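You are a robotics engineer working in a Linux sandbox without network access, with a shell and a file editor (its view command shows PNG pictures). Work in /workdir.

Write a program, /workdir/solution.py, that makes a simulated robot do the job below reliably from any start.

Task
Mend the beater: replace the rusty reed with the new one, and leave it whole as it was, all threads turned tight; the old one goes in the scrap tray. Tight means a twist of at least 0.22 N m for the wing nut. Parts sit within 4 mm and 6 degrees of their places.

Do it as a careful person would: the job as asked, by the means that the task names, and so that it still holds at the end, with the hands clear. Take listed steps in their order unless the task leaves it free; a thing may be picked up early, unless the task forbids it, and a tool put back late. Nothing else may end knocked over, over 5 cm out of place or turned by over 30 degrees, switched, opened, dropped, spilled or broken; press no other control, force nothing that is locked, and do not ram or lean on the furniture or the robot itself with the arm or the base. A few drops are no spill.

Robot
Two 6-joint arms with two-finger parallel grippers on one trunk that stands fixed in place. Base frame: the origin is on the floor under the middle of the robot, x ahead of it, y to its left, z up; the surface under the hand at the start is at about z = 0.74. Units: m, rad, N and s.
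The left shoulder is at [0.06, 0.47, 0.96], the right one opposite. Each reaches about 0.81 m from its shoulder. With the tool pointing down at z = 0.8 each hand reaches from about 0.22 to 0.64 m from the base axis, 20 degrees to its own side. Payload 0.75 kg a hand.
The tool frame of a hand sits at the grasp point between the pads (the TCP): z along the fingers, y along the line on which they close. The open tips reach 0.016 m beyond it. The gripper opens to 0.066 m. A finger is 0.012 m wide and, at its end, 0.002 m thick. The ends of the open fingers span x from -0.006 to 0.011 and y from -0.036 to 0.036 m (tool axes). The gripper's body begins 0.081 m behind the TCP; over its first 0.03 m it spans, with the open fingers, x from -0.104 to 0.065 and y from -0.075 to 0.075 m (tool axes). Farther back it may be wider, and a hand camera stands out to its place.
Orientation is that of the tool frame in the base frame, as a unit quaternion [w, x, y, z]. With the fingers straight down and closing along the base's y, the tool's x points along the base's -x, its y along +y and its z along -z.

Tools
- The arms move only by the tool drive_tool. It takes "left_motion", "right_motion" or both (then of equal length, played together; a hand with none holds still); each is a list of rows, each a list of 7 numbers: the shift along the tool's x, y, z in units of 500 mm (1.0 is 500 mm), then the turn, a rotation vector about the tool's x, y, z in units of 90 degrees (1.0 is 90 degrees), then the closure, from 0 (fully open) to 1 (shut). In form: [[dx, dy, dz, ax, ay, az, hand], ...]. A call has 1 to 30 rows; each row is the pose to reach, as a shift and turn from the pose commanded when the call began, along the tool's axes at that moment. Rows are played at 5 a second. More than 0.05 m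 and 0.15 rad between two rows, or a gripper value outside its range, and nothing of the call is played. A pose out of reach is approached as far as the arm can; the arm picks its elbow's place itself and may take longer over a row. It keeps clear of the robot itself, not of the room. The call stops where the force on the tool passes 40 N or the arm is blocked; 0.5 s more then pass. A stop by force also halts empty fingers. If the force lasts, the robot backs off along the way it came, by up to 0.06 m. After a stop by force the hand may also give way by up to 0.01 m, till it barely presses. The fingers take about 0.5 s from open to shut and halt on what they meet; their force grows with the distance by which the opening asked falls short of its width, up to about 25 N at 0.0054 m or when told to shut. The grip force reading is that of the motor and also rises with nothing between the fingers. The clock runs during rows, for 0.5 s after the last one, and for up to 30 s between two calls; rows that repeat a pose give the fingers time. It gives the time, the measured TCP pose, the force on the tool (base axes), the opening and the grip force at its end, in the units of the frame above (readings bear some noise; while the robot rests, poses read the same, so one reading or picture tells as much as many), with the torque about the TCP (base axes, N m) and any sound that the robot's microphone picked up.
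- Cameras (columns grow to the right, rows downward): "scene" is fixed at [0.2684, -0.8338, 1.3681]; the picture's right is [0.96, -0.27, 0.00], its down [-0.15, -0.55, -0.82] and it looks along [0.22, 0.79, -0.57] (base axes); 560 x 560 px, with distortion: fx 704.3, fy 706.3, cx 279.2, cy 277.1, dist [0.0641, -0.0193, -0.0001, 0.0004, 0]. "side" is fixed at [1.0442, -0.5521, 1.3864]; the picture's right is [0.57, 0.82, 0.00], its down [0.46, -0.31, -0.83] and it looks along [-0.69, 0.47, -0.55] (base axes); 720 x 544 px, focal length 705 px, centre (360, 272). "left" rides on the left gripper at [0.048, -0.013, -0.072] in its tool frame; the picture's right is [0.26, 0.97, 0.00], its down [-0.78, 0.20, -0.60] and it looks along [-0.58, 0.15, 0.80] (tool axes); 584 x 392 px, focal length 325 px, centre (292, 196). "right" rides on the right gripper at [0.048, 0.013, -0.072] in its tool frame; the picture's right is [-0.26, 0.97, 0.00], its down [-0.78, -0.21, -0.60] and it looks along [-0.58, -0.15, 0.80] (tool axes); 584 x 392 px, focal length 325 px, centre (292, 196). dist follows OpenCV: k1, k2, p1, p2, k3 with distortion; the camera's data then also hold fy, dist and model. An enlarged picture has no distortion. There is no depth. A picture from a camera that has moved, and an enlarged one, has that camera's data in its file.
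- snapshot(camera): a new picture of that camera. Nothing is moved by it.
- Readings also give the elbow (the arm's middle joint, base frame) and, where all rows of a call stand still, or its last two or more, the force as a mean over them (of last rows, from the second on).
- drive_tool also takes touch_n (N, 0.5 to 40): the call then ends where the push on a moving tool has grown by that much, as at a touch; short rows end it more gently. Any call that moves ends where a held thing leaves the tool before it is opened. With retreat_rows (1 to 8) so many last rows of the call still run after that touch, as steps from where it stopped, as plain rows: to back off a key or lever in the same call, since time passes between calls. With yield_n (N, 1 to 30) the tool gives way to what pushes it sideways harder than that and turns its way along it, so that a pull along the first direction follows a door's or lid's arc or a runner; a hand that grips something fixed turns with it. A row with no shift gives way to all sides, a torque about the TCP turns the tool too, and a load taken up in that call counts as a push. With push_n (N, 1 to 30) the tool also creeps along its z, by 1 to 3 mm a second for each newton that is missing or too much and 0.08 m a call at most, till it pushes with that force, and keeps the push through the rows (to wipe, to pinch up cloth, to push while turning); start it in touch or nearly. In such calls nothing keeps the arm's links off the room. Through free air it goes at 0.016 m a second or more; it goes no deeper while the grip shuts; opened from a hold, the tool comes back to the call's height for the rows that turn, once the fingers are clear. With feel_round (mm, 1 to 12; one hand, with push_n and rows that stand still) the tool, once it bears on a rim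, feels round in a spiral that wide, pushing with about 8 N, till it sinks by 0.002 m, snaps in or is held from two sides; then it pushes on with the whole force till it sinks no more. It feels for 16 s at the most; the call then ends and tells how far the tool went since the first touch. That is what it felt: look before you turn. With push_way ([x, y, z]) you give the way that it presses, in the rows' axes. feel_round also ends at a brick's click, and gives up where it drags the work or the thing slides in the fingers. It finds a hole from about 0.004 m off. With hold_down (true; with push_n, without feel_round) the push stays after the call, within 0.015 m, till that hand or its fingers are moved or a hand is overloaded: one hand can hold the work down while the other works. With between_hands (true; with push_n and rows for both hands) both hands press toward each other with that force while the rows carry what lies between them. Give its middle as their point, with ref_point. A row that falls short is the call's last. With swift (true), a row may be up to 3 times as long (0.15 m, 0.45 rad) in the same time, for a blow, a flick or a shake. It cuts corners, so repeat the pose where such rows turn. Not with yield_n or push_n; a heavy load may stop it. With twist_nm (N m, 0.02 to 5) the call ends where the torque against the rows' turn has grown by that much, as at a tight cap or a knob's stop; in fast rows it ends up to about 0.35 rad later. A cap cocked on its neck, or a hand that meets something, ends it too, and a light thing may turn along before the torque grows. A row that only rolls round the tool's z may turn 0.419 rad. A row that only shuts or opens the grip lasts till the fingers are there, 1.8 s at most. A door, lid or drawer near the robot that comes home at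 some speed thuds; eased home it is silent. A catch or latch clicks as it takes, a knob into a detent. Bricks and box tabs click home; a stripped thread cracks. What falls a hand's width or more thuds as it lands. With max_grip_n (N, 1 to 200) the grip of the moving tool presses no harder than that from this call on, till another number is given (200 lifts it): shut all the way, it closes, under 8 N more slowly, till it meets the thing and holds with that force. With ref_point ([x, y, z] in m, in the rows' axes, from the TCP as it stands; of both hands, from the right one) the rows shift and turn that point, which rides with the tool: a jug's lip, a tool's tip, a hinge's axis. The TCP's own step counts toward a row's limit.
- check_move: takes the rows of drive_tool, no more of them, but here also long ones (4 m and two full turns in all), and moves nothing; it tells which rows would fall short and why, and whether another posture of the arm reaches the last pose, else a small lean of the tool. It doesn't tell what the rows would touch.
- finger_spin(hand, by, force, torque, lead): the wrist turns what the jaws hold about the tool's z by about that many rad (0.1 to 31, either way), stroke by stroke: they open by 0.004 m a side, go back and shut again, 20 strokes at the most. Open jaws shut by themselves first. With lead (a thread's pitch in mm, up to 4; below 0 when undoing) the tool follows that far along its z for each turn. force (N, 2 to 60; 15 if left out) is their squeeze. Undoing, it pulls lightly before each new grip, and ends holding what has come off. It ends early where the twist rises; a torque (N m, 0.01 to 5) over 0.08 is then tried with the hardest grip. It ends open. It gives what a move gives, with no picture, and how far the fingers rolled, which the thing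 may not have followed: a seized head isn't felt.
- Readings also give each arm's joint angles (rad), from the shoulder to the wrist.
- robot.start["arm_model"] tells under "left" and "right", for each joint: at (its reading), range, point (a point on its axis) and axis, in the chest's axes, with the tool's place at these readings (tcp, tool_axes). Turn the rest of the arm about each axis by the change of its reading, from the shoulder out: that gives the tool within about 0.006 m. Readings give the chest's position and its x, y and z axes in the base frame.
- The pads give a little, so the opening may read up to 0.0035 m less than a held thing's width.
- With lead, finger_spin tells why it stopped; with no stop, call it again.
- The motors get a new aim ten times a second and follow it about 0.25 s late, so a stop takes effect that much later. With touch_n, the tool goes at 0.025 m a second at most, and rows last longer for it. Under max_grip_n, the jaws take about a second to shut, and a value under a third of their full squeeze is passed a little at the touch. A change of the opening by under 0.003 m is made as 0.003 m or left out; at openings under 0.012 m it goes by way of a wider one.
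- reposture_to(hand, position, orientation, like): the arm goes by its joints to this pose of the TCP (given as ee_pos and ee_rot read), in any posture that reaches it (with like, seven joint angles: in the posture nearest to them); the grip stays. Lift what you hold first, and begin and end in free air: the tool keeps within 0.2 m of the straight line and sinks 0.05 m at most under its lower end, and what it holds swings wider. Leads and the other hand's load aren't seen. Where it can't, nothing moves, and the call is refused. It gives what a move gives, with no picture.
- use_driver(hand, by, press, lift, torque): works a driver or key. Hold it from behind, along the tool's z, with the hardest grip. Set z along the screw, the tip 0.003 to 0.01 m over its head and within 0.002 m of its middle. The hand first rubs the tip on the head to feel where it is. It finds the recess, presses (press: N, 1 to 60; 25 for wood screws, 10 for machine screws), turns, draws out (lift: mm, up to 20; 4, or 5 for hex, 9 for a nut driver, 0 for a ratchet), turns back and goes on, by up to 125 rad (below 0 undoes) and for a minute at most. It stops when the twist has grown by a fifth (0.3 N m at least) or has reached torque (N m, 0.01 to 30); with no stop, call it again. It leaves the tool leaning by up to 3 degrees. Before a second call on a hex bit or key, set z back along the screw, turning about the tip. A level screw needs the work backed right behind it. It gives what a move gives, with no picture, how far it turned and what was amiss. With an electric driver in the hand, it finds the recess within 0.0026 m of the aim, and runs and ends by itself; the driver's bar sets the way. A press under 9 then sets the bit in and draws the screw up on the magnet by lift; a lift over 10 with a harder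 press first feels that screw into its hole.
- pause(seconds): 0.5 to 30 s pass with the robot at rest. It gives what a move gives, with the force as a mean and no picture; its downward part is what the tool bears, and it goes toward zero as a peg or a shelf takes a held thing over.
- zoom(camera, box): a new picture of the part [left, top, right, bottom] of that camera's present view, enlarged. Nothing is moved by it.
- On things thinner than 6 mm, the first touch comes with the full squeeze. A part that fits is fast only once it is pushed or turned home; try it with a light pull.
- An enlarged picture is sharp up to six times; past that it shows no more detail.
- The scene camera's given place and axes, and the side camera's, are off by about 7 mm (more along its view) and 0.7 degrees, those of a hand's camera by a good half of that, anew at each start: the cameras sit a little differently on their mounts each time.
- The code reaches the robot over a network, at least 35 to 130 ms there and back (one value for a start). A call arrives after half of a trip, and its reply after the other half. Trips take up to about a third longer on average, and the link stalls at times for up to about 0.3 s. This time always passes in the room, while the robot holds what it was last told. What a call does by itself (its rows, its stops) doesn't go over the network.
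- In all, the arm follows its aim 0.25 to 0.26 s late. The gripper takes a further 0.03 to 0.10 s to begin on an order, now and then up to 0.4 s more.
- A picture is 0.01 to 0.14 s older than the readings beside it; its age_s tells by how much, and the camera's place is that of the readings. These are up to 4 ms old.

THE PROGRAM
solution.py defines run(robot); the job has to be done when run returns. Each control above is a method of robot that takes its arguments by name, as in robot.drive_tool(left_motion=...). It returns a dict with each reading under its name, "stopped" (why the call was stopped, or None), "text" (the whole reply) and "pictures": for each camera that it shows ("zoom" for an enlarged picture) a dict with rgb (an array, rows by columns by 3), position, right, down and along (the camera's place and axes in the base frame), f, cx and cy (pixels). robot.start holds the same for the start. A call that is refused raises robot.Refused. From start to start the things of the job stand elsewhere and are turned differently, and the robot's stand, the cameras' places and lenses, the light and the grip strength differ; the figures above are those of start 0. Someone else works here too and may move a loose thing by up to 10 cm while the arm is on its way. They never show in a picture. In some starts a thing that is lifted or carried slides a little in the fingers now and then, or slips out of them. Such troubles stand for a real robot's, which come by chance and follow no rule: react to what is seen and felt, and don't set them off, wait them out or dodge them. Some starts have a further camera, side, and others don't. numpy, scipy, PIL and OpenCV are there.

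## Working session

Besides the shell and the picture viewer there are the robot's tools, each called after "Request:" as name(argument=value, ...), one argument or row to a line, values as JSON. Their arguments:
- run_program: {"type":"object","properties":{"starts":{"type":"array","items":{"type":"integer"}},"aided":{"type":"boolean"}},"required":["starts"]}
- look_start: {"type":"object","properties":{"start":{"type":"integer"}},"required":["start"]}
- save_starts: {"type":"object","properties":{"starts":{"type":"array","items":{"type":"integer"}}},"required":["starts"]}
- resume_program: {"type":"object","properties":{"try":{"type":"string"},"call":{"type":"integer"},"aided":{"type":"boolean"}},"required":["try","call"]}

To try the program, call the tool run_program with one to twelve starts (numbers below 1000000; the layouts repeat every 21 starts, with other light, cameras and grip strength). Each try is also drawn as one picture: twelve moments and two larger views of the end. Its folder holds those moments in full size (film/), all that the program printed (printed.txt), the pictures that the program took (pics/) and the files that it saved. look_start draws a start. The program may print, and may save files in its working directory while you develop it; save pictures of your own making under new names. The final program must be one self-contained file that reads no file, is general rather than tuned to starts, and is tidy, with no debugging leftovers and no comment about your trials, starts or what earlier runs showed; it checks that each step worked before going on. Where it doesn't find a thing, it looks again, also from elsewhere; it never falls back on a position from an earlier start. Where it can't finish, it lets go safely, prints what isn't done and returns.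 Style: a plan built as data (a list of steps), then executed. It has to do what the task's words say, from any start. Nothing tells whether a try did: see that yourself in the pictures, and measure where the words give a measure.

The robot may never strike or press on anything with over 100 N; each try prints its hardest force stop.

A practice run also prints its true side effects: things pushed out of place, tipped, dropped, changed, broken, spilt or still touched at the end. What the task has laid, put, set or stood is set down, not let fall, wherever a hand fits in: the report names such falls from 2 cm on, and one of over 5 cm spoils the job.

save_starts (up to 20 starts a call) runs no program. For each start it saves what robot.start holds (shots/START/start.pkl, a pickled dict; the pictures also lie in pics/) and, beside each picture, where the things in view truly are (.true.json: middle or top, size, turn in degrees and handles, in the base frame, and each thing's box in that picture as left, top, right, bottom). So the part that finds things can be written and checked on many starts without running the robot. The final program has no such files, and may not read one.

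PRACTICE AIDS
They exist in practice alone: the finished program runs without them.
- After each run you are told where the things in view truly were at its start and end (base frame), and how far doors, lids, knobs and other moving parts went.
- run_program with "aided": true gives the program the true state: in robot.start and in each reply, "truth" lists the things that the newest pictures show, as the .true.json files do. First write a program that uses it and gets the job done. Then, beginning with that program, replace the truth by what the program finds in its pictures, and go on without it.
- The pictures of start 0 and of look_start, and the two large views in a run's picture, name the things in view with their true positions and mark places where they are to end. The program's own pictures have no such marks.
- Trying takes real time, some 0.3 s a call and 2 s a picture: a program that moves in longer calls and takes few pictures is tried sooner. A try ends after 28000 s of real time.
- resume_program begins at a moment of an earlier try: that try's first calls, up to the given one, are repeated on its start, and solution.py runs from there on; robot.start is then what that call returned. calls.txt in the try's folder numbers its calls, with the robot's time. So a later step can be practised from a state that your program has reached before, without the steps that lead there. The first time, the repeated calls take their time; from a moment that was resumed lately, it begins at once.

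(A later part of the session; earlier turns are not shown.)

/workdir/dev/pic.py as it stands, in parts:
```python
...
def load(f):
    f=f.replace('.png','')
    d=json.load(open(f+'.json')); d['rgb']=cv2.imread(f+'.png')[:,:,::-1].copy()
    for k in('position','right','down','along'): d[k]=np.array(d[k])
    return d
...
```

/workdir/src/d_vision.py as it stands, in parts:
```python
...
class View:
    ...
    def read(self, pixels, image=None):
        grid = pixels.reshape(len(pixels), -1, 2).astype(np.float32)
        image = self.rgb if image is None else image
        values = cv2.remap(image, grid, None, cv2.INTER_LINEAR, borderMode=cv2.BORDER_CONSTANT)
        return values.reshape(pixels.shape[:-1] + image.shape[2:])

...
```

Request:
run_program(
  starts=[301,302,303,304,305,306,307,308,309,310,311,312],
  aided=false,
)

```text
start 301: the program ran to its end; ended at 1574 s after 661 calls; force stops 0; side effects: none; picture: runs/030_start301/film.png
truly, at the start (base frame, m): new reed middle [0.406, -0.181, 0.795], turned 19.0 degrees; reed cap middle [0.41, 0.045, 0.863], turned -90.0 degrees; wing nut middle [0.41, 0.174, 0.885], turned -90.0 degrees; wing nut middle [0.41, -0.084, 0.885], turned -90.0 degrees; rusty reed middle [0.41, 0.045, 0.815], turned -90.0 degrees; scrap top [0.419, 0.336, 0.744], turned -70.0 degrees; reed block middle [0.406, -0.181, 0.754], turned -71.0 degrees; loom beater middle [0.41, 0.045, 0.813], turned -90.0 degrees; scrap tray middle [0.419, 0.336, 0.752], turned -70.0 degrees; wick pin middle [0.491, 0.491, 0.811], turned -90.0 degrees
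truly, at the end (base frame, m): new reed middle [0.409, 0.047, 0.815], turned 90.0 degrees; reed cap middle [0.41, 0.045, 0.863], turned -90.0 degrees; wing nut middle [0.409, 0.174, 0.885], turned -119.0 degrees; wing nut middle [0.409, -0.084, 0.885], turned -177.0 degrees; rusty reed middle [0.419, 0.348, 0.75], turned 20.0 degrees; scrap top [0.42, 0.336, 0.744], turned -70.0 degrees; wick pin middle [0.491, 0.491, 0.811], turned -90.0 degrees; wick pin middle [0.491, 0.539, 0.811], turned -90.0 degrees; star knob middle [0.39, 0.48, 0.75], turned -90.0 degrees; scrap tray middle [0.42, 0.336, 0.752], turned -70.0 degrees; star knob middle [0.39, 0.55, 0.75], turned -90.0 degrees; wick bar middle [0.27, 0.585, 0.746], turned -90.0 degrees; pin block middle [0.49, 0.515, 0.762], turned -90.0 degrees; reed block middle [0.406, -0.181, 0.754], turned -71.0 degrees
Trying to screw the right nut on tight: the right nut has been moved.
Trying to screw the right nut on tight: the right nut sits askew in the fingers.
Trying to screw the left nut on tight: the fingers slipped off the left nut.
Trying to screw the left nut on tight: the left nut is not where it was.
DONE

start 302: the program ran to its end; ended at 814 s after 331 calls; force stops 0; side effects: rd beater was pushed out of place; picture: runs/030_start302/film.png
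truly, at the start (base frame, m): new reed middle [0.432, -0.177, 0.795], turned -3.0 degrees; reed cap middle [0.46, 0.045, 0.863], turned -90.0 degrees; wing nut middle [0.46, 0.174, 0.885], turned -90.0 degrees; wing nut middle [0.46, -0.084, 0.885], turned -90.0 degrees; rusty reed middle [0.46, 0.045, 0.815], turned -90.0 degrees; scrap top [0.443, 0.319, 0.744], turned -70.0 degrees; reed block middle [0.432, -0.177, 0.754], turned -93.0 degrees; scrap tray middle [0.443, 0.319, 0.752], turned -70.0 degrees; wick pin middle [0.541, 0.491, 0.811], turned -90.0 degrees; loom beater middle [0.46, 0.045, 0.813], turned -90.0 degrees; star knob middle [0.44, 0.48, 0.75], turned -90.0 degrees; wick pin middle [0.541, 0.539, 0.811], turned -90.0 degrees; pin block middle [0.54, 0.515, 0.762], turned -90.0 degrees; star knob middle [0.44, 0.55, 0.75], turned -90.0 degrees; wick bar middle [0.32, 0.585, 0.746], turned -90.0 degrees
truly, at the end (base frame, m): new reed middle [0.381, 0.034, 0.815], turned -88.0 degrees; reed cap middle [0.38, 0.033, 0.863], turned -88.0 degrees; wing nut middle [0.276, 0.16, 0.75], turned -45.0 degrees; wing nut middle [0.306, -0.021, 0.75], turned -107.0 degrees; rusty reed middle [0.438, 0.331, 0.75], turned 20.0 degrees; scrap top [0.443, 0.319, 0.744], turned -70.0 degrees; loom beater middle [0.381, 0.033, 0.813], turned -88.0 degrees; reed block middle [0.432, -0.177, 0.754], turned -93.0 degrees; wick pin middle [0.541, 0.491, 0.811], turned -90.0 degrees; wick pin middle [0.541, 0.539, 0.811], turned -90.0 degrees; scrap tray middle [0.443, 0.319, 0.752], turned -70.0 degrees; star knob middle [0.44, 0.48, 0.75], turned -90.0 degrees; wick bar middle [0.32, 0.585, 0.746], turned -90.0 degrees; star knob middle [0.44, 0.55,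 0.75], turned -90.0 degrees; pin block middle [0.54, 0.515, 0.762], turned -90.0 degrees
Trying to screw the right nut on tight: the right nut has been moved.
Trying to screw the right nut on tight: no arm can take the right nut where it has to go.
Trying to screw the right nut on tight: no arm can take the right nut where it has to go.
Trying to screw the right nut on tight: no arm can take the right nut where it has to go.
Trying to screw the right nut on tight: no arm can take the right nut where it has to go.
FAILED 11

start 303: the program ran to its end; ended at 1331 s after 498 calls; force stops 0; side effects: none; picture: runs/030_start303/film.png
truly, at the start (base frame, m): new reed middle [0.402, -0.4, 0.795], turned 2.0 degrees; reed cap middle [0.46, -0.155, 0.863], turned -90.0 degrees; wing nut middle [0.46, -0.026, 0.885], turned -90.0 degrees; wing nut middle [0.46, -0.284, 0.885], turned -90.0 degrees; rusty reed middle [0.46, -0.155, 0.815], turned -90.0 degrees; scrap top [0.415, 0.11, 0.744], turned -102.0 degrees; scrap tray middle [0.415, 0.11, 0.752], turned -102.0 degrees; loom beater middle [0.46, -0.155, 0.813], turned -90.0 degrees; reed block middle [0.402, -0.4, 0.754], turned -88.0 degrees; wick pin middle [0.541, 0.291, 0.811], turned -90.0 degrees; star knob middle [0.44, 0.28, 0.75], turned -90.0 degrees
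truly, at the end (base frame, m): new reed middle [0.461, -0.158, 0.815], turned -90.0 degrees; reed cap middle [0.462, -0.157, 0.863], turned -90.0 degrees; wing nut middle [0.461, -0.027, 0.885], turned -151.0 degrees; wing nut middle [0.462, -0.285, 0.885], turned -118.0 degrees; rusty reed middle [0.422, 0.123, 0.75], turned -12.0 degrees; scrap top [0.415, 0.111, 0.744], turned -102.0 degrees; wick bar middle [0.32, 0.385, 0.746], turned -90.0 degrees; wick pin middle [0.541, 0.339, 0.811], turned -90.0 degrees; reed block middle [0.402, -0.4, 0.754], turned -89.0 degrees; wick pin middle [0.541, 0.291, 0.811], turned -90.0 degrees; star knob middle [0.44, 0.35, 0.75], turned -90.0 degrees; star knob middle [0.44, 0.28, 0.75], turned -90.0 degrees; mould base middle [0.435, 0.525, 0.806], turned -90.0 degrees; pin block middle [0.54, 0.315, 0.762], turned -90.0 degrees; loom beater middle [0.461, -0.156, 0.813], turned -90.0 degrees
DONE

start 304: the program ran to its end; ended at 1343 s after 555 calls; force stops 0; side effects: none; picture: runs/030_start304/film.png
truly, at the start (base frame, m): new reed middle [0.387, -0.343, 0.795], turned -7.0 degrees; reed cap middle [0.46, -0.105, 0.863], turned -90.0 degrees; wing nut middle [0.46, 0.024, 0.885], turned -90.0 degrees; wing nut middle [0.46, -0.234, 0.885], turned -90.0 degrees; rusty reed middle [0.46, -0.105, 0.815], turned -90.0 degrees; scrap top [0.403, 0.139, 0.744], turned -97.0 degrees; scrap tray middle [0.403, 0.139, 0.752], turned -97.0 degrees; loom beater middle [0.46, -0.105, 0.813], turned -90.0 degrees; wick pin middle [0.541, 0.341, 0.811], turned -90.0 degrees; star knob middle [0.44, 0.33, 0.75], turned -90.0 degrees; reed block middle [0.387, -0.343, 0.754], turned -97.0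 degrees; wick pin middle [0.541, 0.389, 0.811], turned -90.0 degrees; beater leaflet middle [0.736, -0.079, 0.873], turned -88.0 degrees; pin block middle [0.54, 0.365, 0.762], turned -90.0 degrees; star knob middle [0.44, 0.4, 0.75], turned -90.0 degrees
truly, at the end (base frame, m): new reed middle [0.468, -0.114, 0.815], turned 89.0 degrees; reed cap middle [0.468, -0.111, 0.863], turned -91.0 degrees; wing nut middle [0.469, 0.017, 0.885], turned -122.0 degrees; wing nut middle [0.466, -0.241, 0.885], turned -122.0 degrees; rusty reed middle [0.41, 0.125, 0.75], turned 173.0 degrees; scrap top [0.403, 0.139, 0.744], turned -97.0 degrees; wick pin middle [0.541, 0.389, 0.811], turned -90.0 degrees; wick pin middle [0.541, 0.341, 0.811], turned -90.0 degrees; wick bar middle [0.32, 0.435, 0.746], turned -90.0 degrees; reed block middle [0.387, -0.343, 0.754], turned -97.0 degrees; star knob middle [0.44, 0.4, 0.75], turned -90.0 degrees; star knob middle [0.44, 0.33, 0.75], turned -90.0 degrees; pin block middle [0.54, 0.365, 0.762], turned -90.0 degrees; mould base middle [0.435, 0.575, 0.806], turned -90.0 degrees; scrap tray middle [0.403, 0.139, 0.752], turned -97.0 degrees
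DONE

start 305: the program ran to its end; ended at 1367 s after 538 calls; force stops 0; side effects: none; picture: runs/030_start305/film.png
truly, at the start (base frame, m): new reed middle [0.44, -0.293, 0.795], turned -3.0 degrees; reed cap middle [0.46, -0.055, 0.863], turned -90.0 degrees; wing nut middle [0.46, 0.074, 0.885], turned -90.0 degrees; wing nut middle [0.46, -0.184, 0.885], turned -90.0 degrees; rusty reed middle [0.46, -0.055, 0.815], turned -90.0 degrees; scrap top [0.406, 0.228, 0.744], turned -104.0 degrees; scrap tray middle [0.406, 0.228, 0.752], turned -104.0 degrees; loom beater middle [0.46, -0.055, 0.813], turned -90.0 degrees; wick pin middle [0.541, 0.391, 0.811], turned -90.0 degrees; reed block middle [0.44, -0.293, 0.754], turned -93.0 degrees; star knob middle [0.44, 0.38, 0.75], turned -90.0 degrees; wick pin middle [0.541, 0.439, 0.811], turned -90.0 degrees
truly, at the end (base frame, m): new reed middle [0.464, -0.056, 0.815], turned 89.0 degrees; reed cap middle [0.465, -0.057, 0.863], turned -91.0 degrees; wing nut middle [0.467, 0.071, 0.885], turned -136.0 degrees; wing nut middle [0.462, -0.187, 0.885], turned -121.0 degrees; rusty reed middle [0.406, 0.214, 0.75], turned -14.0 degrees; scrap top [0.405, 0.228, 0.744], turned -104.0 degrees; wick pin middle [0.541, 0.391, 0.811], turned -90.0 degrees; wick pin middle [0.541, 0.439, 0.811], turned -90.0 degrees; wick bar middle [0.32, 0.485, 0.746], turned -90.0 degrees; star knob middle [0.44, 0.38, 0.75], turned -90.0 degrees; reed block middle [0.44, -0.294, 0.754], turned -93.0 degrees; star knob middle [0.44, 0.45, 0.75], turned -90.0 degrees; scrap tray middle [0.405, 0.228, 0.752], turned -104.0 degrees; pin block middle [0.54, 0.415, 0.762], turned -90.0 degrees
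DONE

start 306: the program ran to its end; ended at 1412 s after 555 calls; force stops 0; side effects: none; picture: runs/030_start306/film.png
truly, at the start (base frame, m): new reed middle [0.441, -0.158, 0.795], turned -5.0 degrees; reed cap middle [0.46, 0.045, 0.863], turned -90.0 degrees; wing nut middle [0.46, 0.174, 0.885], turned -90.0 degrees; wing nut middle [0.46, -0.084, 0.885], turned -90.0 degrees; rusty reed middle [0.46, 0.045, 0.815], turned -90.0 degrees; scrap top [0.484, 0.319, 0.744], turned -88.0 degrees; loom beater middle [0.46, 0.045, 0.813], turned -90.0 degrees; reed block middle [0.441, -0.158, 0.754], turned -95.0 degrees; scrap tray middle [0.484, 0.319, 0.752], turned -88.0 degrees; wick pin middle [0.541, 0.491, 0.811], turned -90.0 degrees
truly, at the end (base frame, m): new reed middle [0.464, 0.056, 0.815], turned -89.0 degrees; reed cap middle [0.465, 0.057, 0.863], turned -89.0 degrees; wing nut middle [0.462, 0.185, 0.885], turned -175.0 degrees; wing nut middle [0.466, -0.073, 0.885], turned -45.0 degrees; rusty reed middle [0.485, 0.313, 0.75], turned 3.0 degrees; scrap top [0.484, 0.319, 0.744], turned -88.0 degrees; wick pin middle [0.541, 0.491, 0.811], turned -90.0 degrees; wick pin middle [0.541, 0.539, 0.811], turned -90.0 degrees; star knob middle [0.44, 0.48, 0.75], turned -90.0 degrees; wick bar middle [0.32, 0.585, 0.746], turned -90.0 degrees; scrap tray middle [0.484, 0.319, 0.752], turned -88.0 degrees; star knob middle [0.44, 0.55, 0.75], turned -90.0 degrees; reed block middle [0.441, -0.158, 0.754], turned -95.0 degrees
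DONE

start 307: the program ran to its end; ended at 1348 s after 503 calls; force stops 0; side effects: none; picture: runs/030_start307/film.png
truly, at the start (base frame, m): new reed middle [0.466, -0.317, 0.795], turned -11.0 degrees; reed cap middle [0.46, -0.105, 0.863], turned -90.0 degrees; wing nut middle [0.46, 0.024, 0.885], turned -90.0 degrees; wing nut middle [0.46, -0.234, 0.885], turned -90.0 degrees; rusty reed middle [0.46, -0.105, 0.815], turned -90.0 degrees; scrap top [0.471, 0.173, 0.744], turned -66.0 degrees; loom beater middle [0.46, -0.105, 0.813], turned -90.0 degrees; scrap tray middle [0.471, 0.173, 0.752], turned -66.0 degrees; reed block middle [0.466, -0.317, 0.754], turned -101.0 degrees; wick pin middle [0.541, 0.341, 0.811], turned -90.0 degrees; star knob middle [0.44, 0.33, 0.75], turned -90.0 degrees
truly, at the end (base frame, m): new reed middle [0.472, -0.119, 0.815], turned -92.0 degrees; reed cap middle [0.472, -0.117, 0.863], turned -92.0 degrees; wing nut middle [0.477, 0.011, 0.885], turned -120.0 degrees; wing nut middle [0.468, -0.247, 0.885], turned -61.0 degrees; rusty reed middle [0.477, 0.161, 0.75], turned 24.0 degrees; scrap top [0.471, 0.173, 0.744], turned -66.0 degrees; wick bar middle [0.32, 0.435, 0.746], turned -90.0 degrees; wick pin middle [0.541, 0.389, 0.811], turned -90.0 degrees; wick pin middle [0.541, 0.341, 0.811], turned -90.0 degrees; star knob middle [0.44, 0.4, 0.75], turned -90.0 degrees; star knob middle [0.44, 0.33, 0.75], turned -90.0 degrees; reed block middle [0.466, -0.317, 0.754], turned -101.0 degrees; pin block middle [0.54, 0.365, 0.762], turned -90.0 degrees; mould base middle [0.435, 0.575, 0.806], turned -90.0 degrees
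DONE

start 308: the program ran to its end; ended at 1285 s after 520 calls; force stops 0; side effects: none; picture: runs/030_start308/film.png
truly, at the start (base frame, m): new reed middle [0.459, -0.36, 0.795], turned -2.0 degrees; reed cap middle [0.56, -0.155, 0.863], turned -90.0 degrees; wing nut middle [0.56, -0.026, 0.885], turned -90.0 degrees; wing nut middle [0.56, -0.284, 0.885], turned -90.0 degrees; rusty reed middle [0.56, -0.155, 0.815], turned -90.0 degrees; scrap top [0.516, 0.128, 0.744], turned -71.0 degrees; reed block middle [0.459, -0.36, 0.754], turned -92.0 degrees; loom beater middle [0.56, -0.155, 0.813], turned -90.0 degrees; scrap tray middle [0.516, 0.128, 0.752], turned -71.0 degrees
truly, at the end (base frame, m): new reed middle [0.556, -0.151, 0.815], turned -89.0 degrees; reed cap middle [0.556, -0.15, 0.863], turned -89.0 degrees; wing nut middle [0.554, -0.021, 0.885], turned -116.0 degrees; wing nut middle [0.557, -0.279, 0.885], turned -158.0 degrees; rusty reed middle [0.521, 0.115, 0.75], turned 19.0 degrees; scrap top [0.516, 0.128, 0.744], turned -71.0 degrees; wick bar middle [0.42, 0.385, 0.746], turned -90.0 degrees; reed block middle [0.459, -0.36, 0.754], turned -92.0 degrees; star knob middle [0.54, 0.35, 0.75], turned -90.0 degrees; wick pin middle [0.641, 0.339, 0.811], turned -90.0 degrees; wick pin middle [0.641, 0.291, 0.811], turned -90.0 degrees; star knob middle [0.54, 0.28, 0.75], turned -90.0 degrees; mould base middle [0.535, 0.525, 0.806], turned -90.0 degrees
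Trying to screw the right nut on tight: the right nut has been moved.
DONE

start 309: the program ran to its end; ended at 1355 s after 514 calls; force stops 0; side effects: none; picture: runs/030_start309/film.png
truly, at the start (base frame, m): new reed middle [0.381, -0.193, 0.795], turned -8.0 degrees; reed cap middle [0.46, 0.045, 0.863], turned -90.0 degrees; wing nut middle [0.46, 0.174, 0.885], turned -90.0 degrees; wing nut middle [0.46, -0.084, 0.885], turned -90.0 degrees; rusty reed middle [0.46, 0.045, 0.815], turned -90.0 degrees; scrap top [0.427, 0.318, 0.744], turned -99.0 degrees; reed block middle [0.381, -0.193, 0.754], turned -98.0 degrees; loom beater middle [0.46, 0.045, 0.813], turned -90.0 degrees; scrap tray middle [0.427, 0.318, 0.752], turned -99.0 degrees
truly, at the end (base frame, m): new reed middle [0.464, 0.053, 0.815], turned -89.0 degrees; reed cap middle [0.463, 0.051, 0.863], turned -89.0 degrees; wing nut middle [0.463, 0.181, 0.885], turned -119.0 degrees; wing nut middle [0.465, -0.077, 0.885], turned -119.0 degrees; rusty reed middle [0.43, 0.331, 0.75], turned -9.0 degrees; scrap top [0.427, 0.318, 0.744], turned -99.0 degrees; wick pin middle [0.541, 0.491, 0.811], turned -90.0 degrees; scrap tray middle [0.427, 0.318, 0.752], turned -99.0 degrees; wick pin middle [0.541, 0.539, 0.811], turned -90.0 degrees; star knob middle [0.44, 0.48, 0.75], turned -90.0 degrees; reed block middle [0.381, -0.193, 0.754], turned -98.0 degrees; wick bar middle [0.32, 0.585, 0.746], turned -90.0 degrees; star knob middle [0.44, 0.55, 0.75], turned -90.0 degrees; pin block middle [0.54, 0.515, 0.762], turned -90.0 degrees
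DONE

start 310: the program ran to its end; ended at 1467 s after 568 calls; force stops 0; side effects: none; picture: runs/030_start310/film.png
truly, at the start (base frame, m): new reed middle [0.426, -0.271, 0.795], turned -4.0 degrees; reed cap middle [0.46, -0.055, 0.863], turned -90.0 degrees; wing nut middle [0.46, 0.074, 0.885], turned -90.0 degrees; wing nut middle [0.46, -0.184, 0.885], turned -90.0 degrees; rusty reed middle [0.46, -0.055, 0.815], turned -90.0 degrees; scrap top [0.42, 0.21, 0.744], turned -75.0 degrees; scrap tray middle [0.42, 0.21, 0.752], turned -75.0 degrees; reed block middle [0.426, -0.271, 0.754], turned -94.0 degrees; loom beater middle [0.46, -0.055, 0.813], turned -90.0 degrees
truly, at the end (base frame, m): new reed middle [0.465, -0.06, 0.815], turned -91.0 degrees; reed cap middle [0.465, -0.059, 0.863], turned -91.0 degrees; wing nut middle [0.467, 0.069, 0.885], turned -140.0 degrees; wing nut middle [0.464, -0.189, 0.885], turned -118.0 degrees; rusty reed middle [0.419, 0.221, 0.75], turned 16.0 degrees; scrap top [0.421, 0.209, 0.744], turned -75.0 degrees; wick pin middle [0.541, 0.391, 0.811], turned -90.0 degrees; wick pin middle [0.541, 0.439, 0.811], turned -90.0 degrees; wick bar middle [0.32, 0.485, 0.746], turned -90.0 degrees; star knob middle [0.44, 0.38, 0.75], turned -90.0 degrees; star knob middle [0.44, 0.45, 0.75], turned -90.0 degrees; reed block middle [0.426, -0.271, 0.754], turned -94.0 degrees; scrap tray middle [0.421, 0.209, 0.752], turned -75.0 degrees; pin block middle [0.54, 0.415, 0.762], turned -90.0 degrees; mould base middle [0.435, 0.625, 0.806], turned -90.0 degrees
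Trying to put the cap back: the right arm was stopped: stopped in row 3 (right hand): the held thing left the tool; the commanded pose is now the measured one.
DONE

start 311: the program ran to its end; ended at 1427 s after 588 calls; force stops 0; side effects: none; picture: runs/030_start311/film.png
truly, at the start (base frame, m): new reed middle [0.405, -0.33, 0.795], turned -13.0 degrees; reed cap middle [0.46, -0.105, 0.863], turned -90.0 degrees; wing nut middle [0.46, 0.024, 0.885], turned -90.0 degrees; wing nut middle [0.46, -0.234, 0.885], turned -90.0 degrees; rusty reed middle [0.46, -0.105, 0.815], turned -90.0 degrees; scrap top [0.498, 0.184, 0.744], turned -90.0 degrees; reed block middle [0.405, -0.33, 0.754], turned -103.0 degrees; loom beater middle [0.46, -0.105, 0.813], turned -90.0 degrees; beater leaflet middle [0.7, -0.121, 0.873], turned -96.0 degrees; scrap tray middle [0.498, 0.184, 0.752], turned -90.0 degrees
truly, at the end (base frame, m): new reed middle [0.47, -0.115, 0.815], turned -92.0 degrees; reed cap middle [0.469, -0.114, 0.863], turned -92.0 degrees; wing nut middle [0.473, 0.014, 0.885], turned 61.0 degrees; wing nut middle [0.466, -0.244, 0.885], turned -136.0 degrees; rusty reed middle [0.499, 0.199, 0.75], turned 1.0 degrees; scrap top [0.498, 0.185, 0.744], turned -89.0 degrees; wick pin middle [0.541, 0.389, 0.811], turned -90.0 degrees; wick pin middle [0.541, 0.341, 0.811], turned -90.0 degrees; wick bar middle [0.32, 0.435, 0.746], turned -90.0 degrees; reed block middle [0.405, -0.33, 0.754], turned -103.0 degrees; star knob middle [0.44, 0.4, 0.75], turned -90.0 degrees; star knob middle [0.44, 0.33, 0.75], turned -90.0 degrees; pin block middle [0.54, 0.365, 0.762], turned -90.0 degrees; mould base middle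 [0.435, 0.575, 0.806], turned -90.0 degrees
Trying to screw the left nut on tight: the fingers slipped off the left nut.
Trying to screw the left nut on tight: the beater has been moved.
DONE

start 312: the program ran to its end; ended at 1418 s after 561 calls; force stops 1, the hardest at 40 N; side effects: none; picture: runs/030_start312/film.png
truly, at the start (base frame, m): new reed middle [0.367, -0.22, 0.795], turned 2.0 degrees; reed cap middle [0.41, -0.005, 0.863], turned -90.0 degrees; wing nut middle [0.41, 0.124, 0.885], turned -90.0 degrees; wing nut middle [0.41, -0.134, 0.885], turned -90.0 degrees; rusty reed middle [0.41, -0.005, 0.815], turned -90.0 degrees; scrap top [0.428, 0.286, 0.744], turned -89.0 degrees; loom beater middle [0.41, -0.005, 0.813], turned -90.0 degrees; scrap tray middle [0.428, 0.286, 0.752], turned -89.0 degrees; reed block middle [0.367, -0.22, 0.754], turned -88.0 degrees; beater leaflet middle [0.644, -0.021, 0.873], turned -96.0 degrees; wick pin middle [0.491, 0.441, 0.811], turned -90.0 degrees; star knob middle [0.39, 0.43, 0.75], turned -90.0 degrees; wick pin middle [0.491, 0.489, 0.811], turned -90.0 degrees
truly, at the end (base frame, m): new reed middle [0.419, -0.014, 0.815], turned 90.0 degrees; reed cap middle [0.419, -0.015, 0.863], turned -90.0 degrees; wing nut middle [0.418, 0.113, 0.885], turned -119.0 degrees; wing nut middle [0.42, -0.145, 0.885], turned -151.0 degrees; rusty reed middle [0.429, 0.272, 0.75], turned 2.0 degrees; scrap top [0.428, 0.286, 0.744], turned -89.0 degrees; wick pin middle [0.491, 0.441, 0.811], turned -90.0 degrees; wick pin middle [0.491, 0.489, 0.811], turned -90.0 degrees; star knob middle [0.39, 0.43, 0.75], turned -90.0 degrees; star knob middle [0.39, 0.5, 0.75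], turned -90.0 degrees; wick bar middle [0.27, 0.535, 0.746], turned -90.0 degrees; scrap tray middle [0.428, 0.286, 0.752], turned -89.0 degrees; reed block middle [0.367, -0.22, 0.754], turned -88.0 degrees; pin block middle [0.49, 0.465, 0.762], turned -90.0 degrees
Trying to screw the right nut on tight: the right hand did not get hold of the right nut.
DONE
```

```bash
cd /workdir; cat dev/tw2.py; cat dev/tw.py; for d in runs/030_start*; do echo == $d; grep -E "STOP (drive|repo)|TROUBLE" $d/trace.txt | grep -v "twist" | cut -c1-220; done
```

```text
exec(open('/workdir/dev/seen.py').read())
import re
np.set_printoptions(precision=1,suppress=True,linewidth=220)
for d in sys.argv[1:]:
    t=open(d+'/trace.txt').read()
    L={n:(name,k,r) for n,name,k,r in pickle.load(open(d+'/log.pkl','rb'))}
    sees=sorted(glob.glob(d+'/see*.pkl'))
    for seg in re.split(r'\n(?=\[)',t):
        if not 'nut on tight call' in seg[:60]: continue
        side='right' if 'right' in seg[:40] else 'left'
        st=re.findall(r'(\d+) stroke z([\d.]+) j(\S+) T(\S+) w(\S+) ?(STOP)?',seg)
        runs=[]
        for n,z,j,T,w,s in st:
            n=int(n); k=L[n][1]
            if 'twist_nm' in k: continue
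            if runs and runs[-1][-1][0]==n-1: runs[-1].append((n,float(T)))
            else: runs.append([(n,float(T))])
        for run in runs:
            n0=run[0][0]
            try: b,cam,things=loads(open([f for f in sees if int(os.path.basename(f)[3:7])<n0][-1],'rb').read())
            except Exception as e: print(e); continue
            arm=getattr(b,side); arm.read(L[n0][2]); nut=b.nuts[side]
            base=b.frame.pose@pose((0,STUD_SPAN*(1 if side=='left' else -1),NUT_SEAT))
            rel=inv(arm.pose)@base; out=[]; s0=None
            for n,T in run[:-1]:
                r=L[n][2]; p=np.array(r[side+'_ee_pos']); nn=[x for x in r.get('truth',[]) if x['name']=='wing nut']
                x=min(nn,key=lambda x:np.linalg.norm(x['centre']-p)) if nn else {'yaw':0}; jj=np.degrees(r[side+'_joint angles'][6])*(-1 if side=='left' else 1)
                s=jj+x['yaw']; s0=s if s0 is None else s0; out.append(f'{T:.2f}/{(s-s0+90)%180-90:.0f}')
            print(d[-8:],side[0],'g',L[run[1 if len(run)>1 else 0][0]][2][side+'_gripper_force'],'hub',at(rel,Z*.015)*1e3,'tilt',turn_of(DOWN@rel)[:2]*0+rel[:2,2]*57.3,' '.join(out))
import glob,re,pickle,numpy as np,sys
from scipy.spatial.transform import Rotation as Ro
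np.set_printoptions(precision=1,suppress=True,linewidth=220)
def show(d,tag,last=14):
    t=open(d+'/trace.txt').read()
    L={n:(name,k,r) for n,name,k,r in pickle.load(open(d+'/log.pkl','rb'))}
    for seg in re.split(r'\n(?=\[)',t):
        if seg.startswith(tag):
            st=re.findall(r'(\d+) stroke z([\d.]+) j(\S+) T(\S+) w(\S+) ?(STOP)?',seg); print(d,tag)
            for n,z,j,T,w,s in st[-last:]:
                r=L[int(n)][2]; side='right' if 'right' in seg[:40] else 'left'
                nut=[x for x in r.get('truth',[]) if x['name']=='wing nut']; p=np.array(r[side+'_ee_pos'])
                x=min(nut,key=lambda x:np.linalg.norm(x['centre']-p)) if nut else {'yaw':0,'centre':p}
                jj=r[side+'_joint angles'][6]*(-1 if side=='left' else 1)
                print('  ',n,f"j{np.degrees(jj):.1f} nut{x['yaw']:.1f} sum{(np.degrees(jj)+x['yaw'])%180:.1f} T{T} w{float(w)*1e3:.1f} g{r[side+'_gripper_force']}",(p-x['centre'])*1e3,r[side+'_force'],s)
if __name__=='__main__':
    for a in sys.argv[1:]:
        d,tag,*n=a.split(':'); show('runs/'+d,f'[{tag}]',*map(int,n))
== runs/030_start301
368 TROUBLE ('the right nut has been moved',) screw_on>take>lift_out>reach_for>confirm
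408 TROUBLE ('the right nut sits askew in the fingers',) <lambda>>screw_on>fit>enter>watch
514 STOP drive_tool stopped in row 6 (right hand): the torque grew by the amount asked; the commanded pose is  
596 STOP drive_tool stopped in row 11 (left hand): the torque grew by the amount asked; the commanded pose is  
596 TROUBLE ('the fingers slipped off the left nut',) <lambda>>screw_on>run_down>turn_on>half_turn
601 TROUBLE ('the left nut is not where it was',) screw_on>reach_to_turn>reach_for>confirm>miss
626 STOP drive_tool stopped in row 10 (left hand): the torque grew by the amount asked; the commanded pose is  
== runs/030_start302
320 TROUBLE ('the right nut has been moved',) screw_on>take>lift_out>reach_for>confirm
323 TROUBLE ('no arm can take the right nut where it has to go',) run>carry_out><lambda>>screw_on>take
326 TROUBLE ('no arm can take the right nut where it has to go',) run>carry_out><lambda>>screw_on>take
329 TROUBLE ('no arm can take the right nut where it has to go',) run>carry_out><lambda>>screw_on>take
331 TROUBLE ('no arm can take the right nut where it has to go',) run>carry_out><lambda>>screw_on>take
== runs/030_start303
357 STOP drive_tool stopped in row 19 (right hand): the torque grew by the amount asked; the commanded pose is 
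462 STOP drive_tool stopped in row 11 (left hand): the torque grew by the amount asked; the commanded pose is  
== runs/030_start304
411 STOP drive_tool stopped in row 25 (right hand): the torque grew by the amount asked; the commanded pose is 
518 STOP drive_tool stopped in row 11 (left hand): the torque grew by the amount asked; the commanded pose is  
== runs/030_start305
414 STOP drive_tool stopped in row 26 (right hand): the torque grew by the amount asked; the commanded pose is 
505 STOP drive_tool stopped in row 13 (left hand): the torque grew by the amount asked; the commanded pose is  
== runs/030_start306
422 STOP drive_tool stopped in row 11 (right hand): the torque grew by the amount asked; the commanded pose is 
520 STOP drive_tool stopped in row 16 (left hand): the torque grew by the amount asked; the commanded pose is  
== runs/030_start307
379 STOP drive_tool stopped in row 12 (right hand): the torque grew by the amount asked; the commanded pose is 
471 STOP drive_tool stopped in row 9 (left hand): the torque grew by the amount asked; the commanded pose is n 
== runs/030_start308
299 TROUBLE ('the right nut has been moved',) screw_on>take>lift_out>reach_for>confirm
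384 STOP drive_tool stopped in row 28 (right hand): the torque grew by the amount asked; the commanded pose is 
484 STOP drive_tool stopped in row 7 (left hand): the torque grew by the amount asked; the commanded pose is n 
== runs/030_start309
379 STOP drive_tool stopped in row 23 (right hand): the torque grew by the amount asked; the commanded pose is 
481 STOP drive_tool stopped in row 12 (left hand): the torque grew by the amount asked; the commanded pose is  
== runs/030_start310
279 STOP drive_tool stopped in row 3 (right hand): the held thing left the tool; the commanded pose is now the 
279 TROUBLE ('the right arm was stopped: stopped in row 3 (right hand): the held thing left the tool; the commanded pose is now the measured one',) carry_out>fit_cap>fit>travel>check
407 STOP drive_tool stopped in row 22 (right hand): the torque grew by the amount asked; the commanded pose is 
429 STOP drive_tool stopped in row 27 (right hand): the torque grew by the amount asked; the commanded pose is 
534 STOP drive_tool stopped in row 11 (left hand): the torque grew by the amount asked; the commanded pose is  
== runs/030_start311
406 STOP drive_tool stopped in row 23 (right hand): the torque grew by the amount asked; the commanded pose is 
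425 STOP drive_tool stopped in row 6 (right hand): the torque grew by the amount asked; the commanded pose is  
511 STOP drive_tool stopped in row 11 (left hand): the torque grew by the amount asked; the commanded pose is  
511 TROUBLE ('the fingers slipped off the left nut',) <lambda>>screw_on>run_down>turn_on>half_turn
516 TROUBLE ('the beater has been moved',) <lambda>>screw_on>reach_to_turn>reach_for>confirm
552 STOP drive_tool stopped in row 11 (left hand): the torque grew by the amount asked; the commanded pose is  
== runs/030_start312
332 STOP drive_tool stopped in row 1 (right hand): the force on the tool passed its limit at 40 N (the reading 
332 TROUBLE ('the right hand did not get hold of the right nut',) screw_on>take>lift_out>g>shut_on
422 STOP drive_tool stopped in row 28 (right hand): the torque grew by the amount asked; the commanded pose is 
524 STOP drive_tool stopped in row 11 (left hand): the torque grew by the amount asked; the commanded pose is  
```

```bash
cd /workdir; for d in runs/030_start*; do echo == $d; awk '/^\[1[12]\]/{printf "\n%s ",$1; on=1} /^\[13\]/{on=0} on&&/stroke/{ if ($3+0<0 || substr($3,2)+0<135.6) printf "%s/%s/%s%s ", substr($4,2),substr($5,2),substr($6,4),($7=="STOP"?"S":"")}' $d/trace.txt; echo; done
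```

```text
== runs/030_start301

[11] 1.90/0.12/0388 1.90/0.12/0391 -1.04/-0.18/0391S -1.02/0.21/0391 -0.97/0.30/0391 -0.92/0.30/0391 -0.86/0.32/0391 -0.85/0.00/0388 -0.84/0.36/0388 -0.78/0.40/0388 -0.78/0.06/0388 
[12] 1.99/-0.01/0388 1.98/0.08/0391 -0.47/-0.14/0388S -0.45/0.18/0388 -0.40/0.25/0388 -0.34/0.29/0388 -0.28/0.34/0388 -0.28/0.00/0388 -0.30/0.27/0391 -0.24/0.34/0391 -0.24/0.06/0391 
== runs/030_start302

[11] 
== runs/030_start303

[11] 1.83/0.12/0389 0.48/-0.16/0389S 0.50/0.19/0389 0.56/0.24/0389 0.61/0.29/0389 0.67/0.27/0389 0.72/0.35/0389 0.72/0.10/0389 -2.42/0.28/0389 -2.38/0.42/0389 -2.37/0.12/0389 
[12] 1.62/0.08/0389 1.63/0.05/0389 -0.63/-0.11/0389S -0.62/0.21/0389 -0.56/0.21/0389 -0.50/0.22/0389 -0.45/0.25/0389 -0.39/0.33/0389 -0.34/0.38/0389 -0.33/0.11/0389 -0.35/0.36/0389 -0.29/0.45/0389 -0.28/0.09/0389 
== runs/030_start304

[11] 
[12] 1.84/-0.00/0389 -0.47/-0.18/0389S -0.46/0.20/0389 -0.40/0.24/0389 -0.35/0.30/0389 -0.29/0.34/0389 -0.24/0.36/0389 -0.24/-0.03/0389 -0.28/0.37/0389 -0.23/0.41/0389 -0.23/0.03/0389 
== runs/030_start305

[11] 1.89/0.02/0391 1.29/-0.23/0389S 1.29/0.24/0389 1.34/0.26/0389 1.40/0.39/0389 1.45/0.42/0389 1.46/0.10/0389 -1.70/0.37/0389 -1.64/0.39/0389 -1.64/0.03/0389 
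[12] 1.84/0.05/0389 1.84/0.08/0389 -0.24/-0.19/0389S -0.23/0.22/0389 -0.17/0.31/0389 -0.12/0.34/0389 -0.06/0.41/0389 -0.06/0.05/0389 -0.11/0.36/0389 -0.05/0.38/0389 -0.05/0.07/0389 
== runs/030_start306

[11] 1.88/0.13/0389 1.94/0.05/0389 2.00/0.09/0389 2.06/0.07/0389 2.12/0.08/0389 2.18/0.05/0389 2.24/0.10/0389 2.22/-0.03/0389 1.99/0.10/0389 -0.35/-0.21/0389S -0.34/0.27/0389 -0.28/0.24/0389 -0.22/0.32/0389 -0.17/0.33/0389 -0.17/0.00/0389 -0.20/0.25/0389 -0.14/0.31/0389 -0.08/0.35/0389 -0.08/0.01/0389 
[12] 1.85/0.03/0389 1.84/0.08/0389 0.19/-0.21/0389S 0.20/0.20/0389 0.26/0.25/0389 0.30/0.38/0389 0.37/0.35/0389 0.37/-0.04/0389 -2.80/0.31/0389 -2.74/0.36/0389 -2.74/0.03/0389 
== runs/030_start307

[11] 1.85/0.08/039 1.85/0.07/039 -0.30/-0.11/039S -0.28/0.16/039 -0.22/0.20/039 -0.17/0.21/039 -0.11/0.25/039 -0.05/0.29/039 0.01/0.29/0385 0.02/-0.06/0385 -0.08/0.37/039 -0.03/0.36/039 -0.02/0.12/039 
[12] 1.70/0.06/039 1.70/0.09/039 -0.89/-0.19/039S -0.89/0.29/039 -0.84/0.34/039 -0.78/0.36/039 -0.78/-0.01/039 -0.83/0.30/039 -0.77/0.39/039 -0.76/0.03/039 
== runs/030_start308

[11] 1.89/0.04/0389 1.67/-0.21/0389S 1.68/0.27/0389 1.73/0.29/0389 1.79/0.29/0389 1.79/-0.01/0389 -1.41/0.33/0389 -1.36/0.37/0389 -1.36/0.06/0389 
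[12] 1.80/0.03/0389 1.79/0.11/0389 -0.93/-0.17/0389S -0.91/0.16/0389 -0.86/0.25/0389 -0.80/0.25/0389 -0.74/0.32/0389 -0.74/0.02/0389 -0.74/0.31/0389 -0.69/0.35/0389 -0.69/0.01/0389 
== runs/030_start309

[11] 1.90/0.02/0389 1.09/-0.13/0389S 1.12/0.16/0389 1.17/0.23/0389 1.23/0.20/0389 1.29/0.22/0389 1.34/0.36/0389 1.39/0.42/0389 1.40/0.03/0389 -1.74/0.41/0389 -1.68/0.42/0389 -1.68/0.04/0389 
[12] 1.81/0.04/0389 -0.39/-0.24/0389S -0.39/0.27/0389 -0.34/0.28/0389 -0.29/0.28/0389 -0.28/-0.00/0389 -0.33/0.32/0389 -0.27/0.35/0389 -0.27/0.02/0389 
== runs/030_start310

[11] 0.85/-0.10/0374S 0.88/0.15/0374 0.93/0.30/0374 0.99/0.30/0374 1.04/0.28/0374 1.11/0.29/0374 1.11/-0.04/0374 -2.01/0.08/039 -1.94/0.10/039 -1.88/0.03/039 -1.83/0.08/039 -1.76/0.07/039 -1.71/0.06/039 -1.73/0.01/039 0.94/-0.14/039S 0.95/0.18/039 1.00/0.34/039 1.06/0.35/039 1.06/-0.02/039 -2.10/0.26/039 -2.05/0.38/039 -2.04/-0.02/039 
[12] 1.86/0.08/039 -0.44/-0.15/039S -0.43/0.21/039 -0.38/0.25/039 -0.32/0.35/039 -0.27/0.37/039 -0.26/0.02/039 -0.28/0.36/039 -0.23/0.36/039 -0.22/0.04/039 
== runs/030_start311

[11] 1.88/0.04/039 1.04/-0.02/0374S 1.04/0.36/0374 1.11/0.36/0374 1.11/0.06/0374 -2.03/0.13/0386 -1.97/0.13/0386 -1.91/0.11/0386 -1.85/0.15/0386 -1.79/0.15/0386 -1.74/0.27/0386 -1.74/-0.03/0386 -1.64/-0.22/039S -1.63/0.25/039 -1.59/0.28/039 -1.53/0.33/039 -1.52/0.01/039 -1.56/0.30/039 -1.51/0.42/039 -1.50/0.03/039 
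[12] 1.95/0.06/0386 1.94/0.03/039 1.91/0.08/039 -0.37/-0.16/0386S -0.36/0.22/0386 -0.30/0.28/0386 -0.25/0.33/0386 -0.20/0.33/0386 -0.20/-0.01/0386 -0.20/0.33/039 -0.15/0.37/039 -0.15/0.11/039 
== runs/030_start312

[11] 1.94/0.09/0388 1.71/-0.17/0388S 1.72/0.22/0388 1.77/0.25/0388 1.83/0.33/0388 1.88/0.39/0388 1.88/0.06/0388 -1.23/0.39/0388 -1.18/0.44/0388 -1.17/0.08/0388 
[12] 1.84/0.04/0388 1.84/0.04/0388 -0.47/-0.14/0388S -0.45/0.20/0388 -0.39/0.24/0388 -0.34/0.27/0388 -0.28/0.37/0388 -0.28/0.02/0388 -0.30/0.32/0388 -0.24/0.36/0388 -0.24/0.04/0388 
```

```bash
cd /workdir; export OMP_NUM_THREADS=1; ls runs/030_start306 | grep -vE '^(see|v0)' ; python - <<'E'
import glob,pickle,re,numpy as np
for d in sorted(glob.glob('runs/02[6-9]_start*')):
    try: L=pickle.load(open(d+'/log.pkl','rb')); t=open(d+'/trace.txt').read()
    except: continue
    if '[13]' not in t and '[12]' not in t: continue
    last={}
    out=[]
    for n,name,k,r in L[::-1]:
        tr=r.get('truth',[]); N=[x for x in tr if x['name']=='wing nut']; B=[x for x in tr if x['name']=='reed cap']
        if len(N)==2 and B:
            N.sort(key=lambda x:x['centre'][1]); print(d[5:],[(round((B[0]['yaw']-x['yaw'])%180),x['centre'][2]) for x in N],B[0]['centre'][2],B[0]['tilt']); break
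print(N[0],B[0])
E
```

```text
calls.txt
film
film.png
log.pkl
pics
printed.txt
solution.py
state0_0.pkl
state10_283.pkl
state11_322.pkl
state12_439.pkl
state13_538.pkl
state14_554.pkl
state1_26.pkl
state2_34.pkl
state3_42.pkl
state4_61.pkl
state5_131.pkl
state6_191.pkl
state7_208.pkl
state8_228.pkl
state9_231.pkl
stateE_555.pkl
trace.txt
026_start117 [(28, 0.885), (28, 0.885)] 0.863 0
028_start100 [(29, 0.885), (26, 0.885)] 0.863 0
028_start101 [(28, 0.885), (25, 0.885)] 0.863 0
028_start104 [(28, 0.885), (28, 0.885)] 0.863 0
028_start110 [(30, 0.885), (88, 0.885)] 0.863 0
028_start113 [(29, 0.885), (45, 0.885)] 0.863 0
028_start118 [(163, 0.885), (26, 0.885)] 0.863 0
028_start124 [(154, 0.885), (79, 0.885)] 0.863 0
028_start129 [(29, 0.885), (31, 0.885)] 0.863 0
028_start133 [(87, 0.885), (59, 0.885)] 0.863 0
028_start135 [(141, 0.885), (25, 0.885)] 0.863 0
028_start140 [(30, 0.885), (28, 0.885)] 0.863 0
029_start116 [(28, 0.885), (28, 0.885)] 0.863 0
029_start133 [(31, 0.885), (28, 0.885)] 0.863 0
029_start135 [(32, 0.885), (84, 0.885)] 0.863 0
029_start210 [(28, 0.885), (27, 0.885)] 0.863 0
029_start211 [(54, 0.885), (27, 0.885)] 0.863 0
029_start212 [(120, 0.885), (26, 0.885)] 0.863 0
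029_start214 [(31, 0.885), (31, 0.885)] 0.863 0
029_start216 [(30, 0.885), (29, 0.885)] 0.863 0
029_start220 [(25, 0.885), (24, 0.885)] 0.863 0
029_start222 [(31, 0.885), (14, 0.885)] 0.863 0
029_start225 [(27, 0.885), (27, 0.885)] 0.863 0
029_start228 [(27, 0.885), (27, 0.885)] 0.863 0
{'name': 'wing nut', 'centre': [0.417, -0.143, 0.885], 'size': [0.04, 0.015, 0.021], 'yaw': -119.0, 'tilt': 0, 'foot_top_z': [0.875, 0.896]} {'name': 'reed cap', 'centre': [0.422, -0.015, 0.863], 'size': [0.292, 0.034, 0.024], 'yaw': -92.0, 'tilt': 0, 'foot_top_z': [0.851, 0.875]}
```

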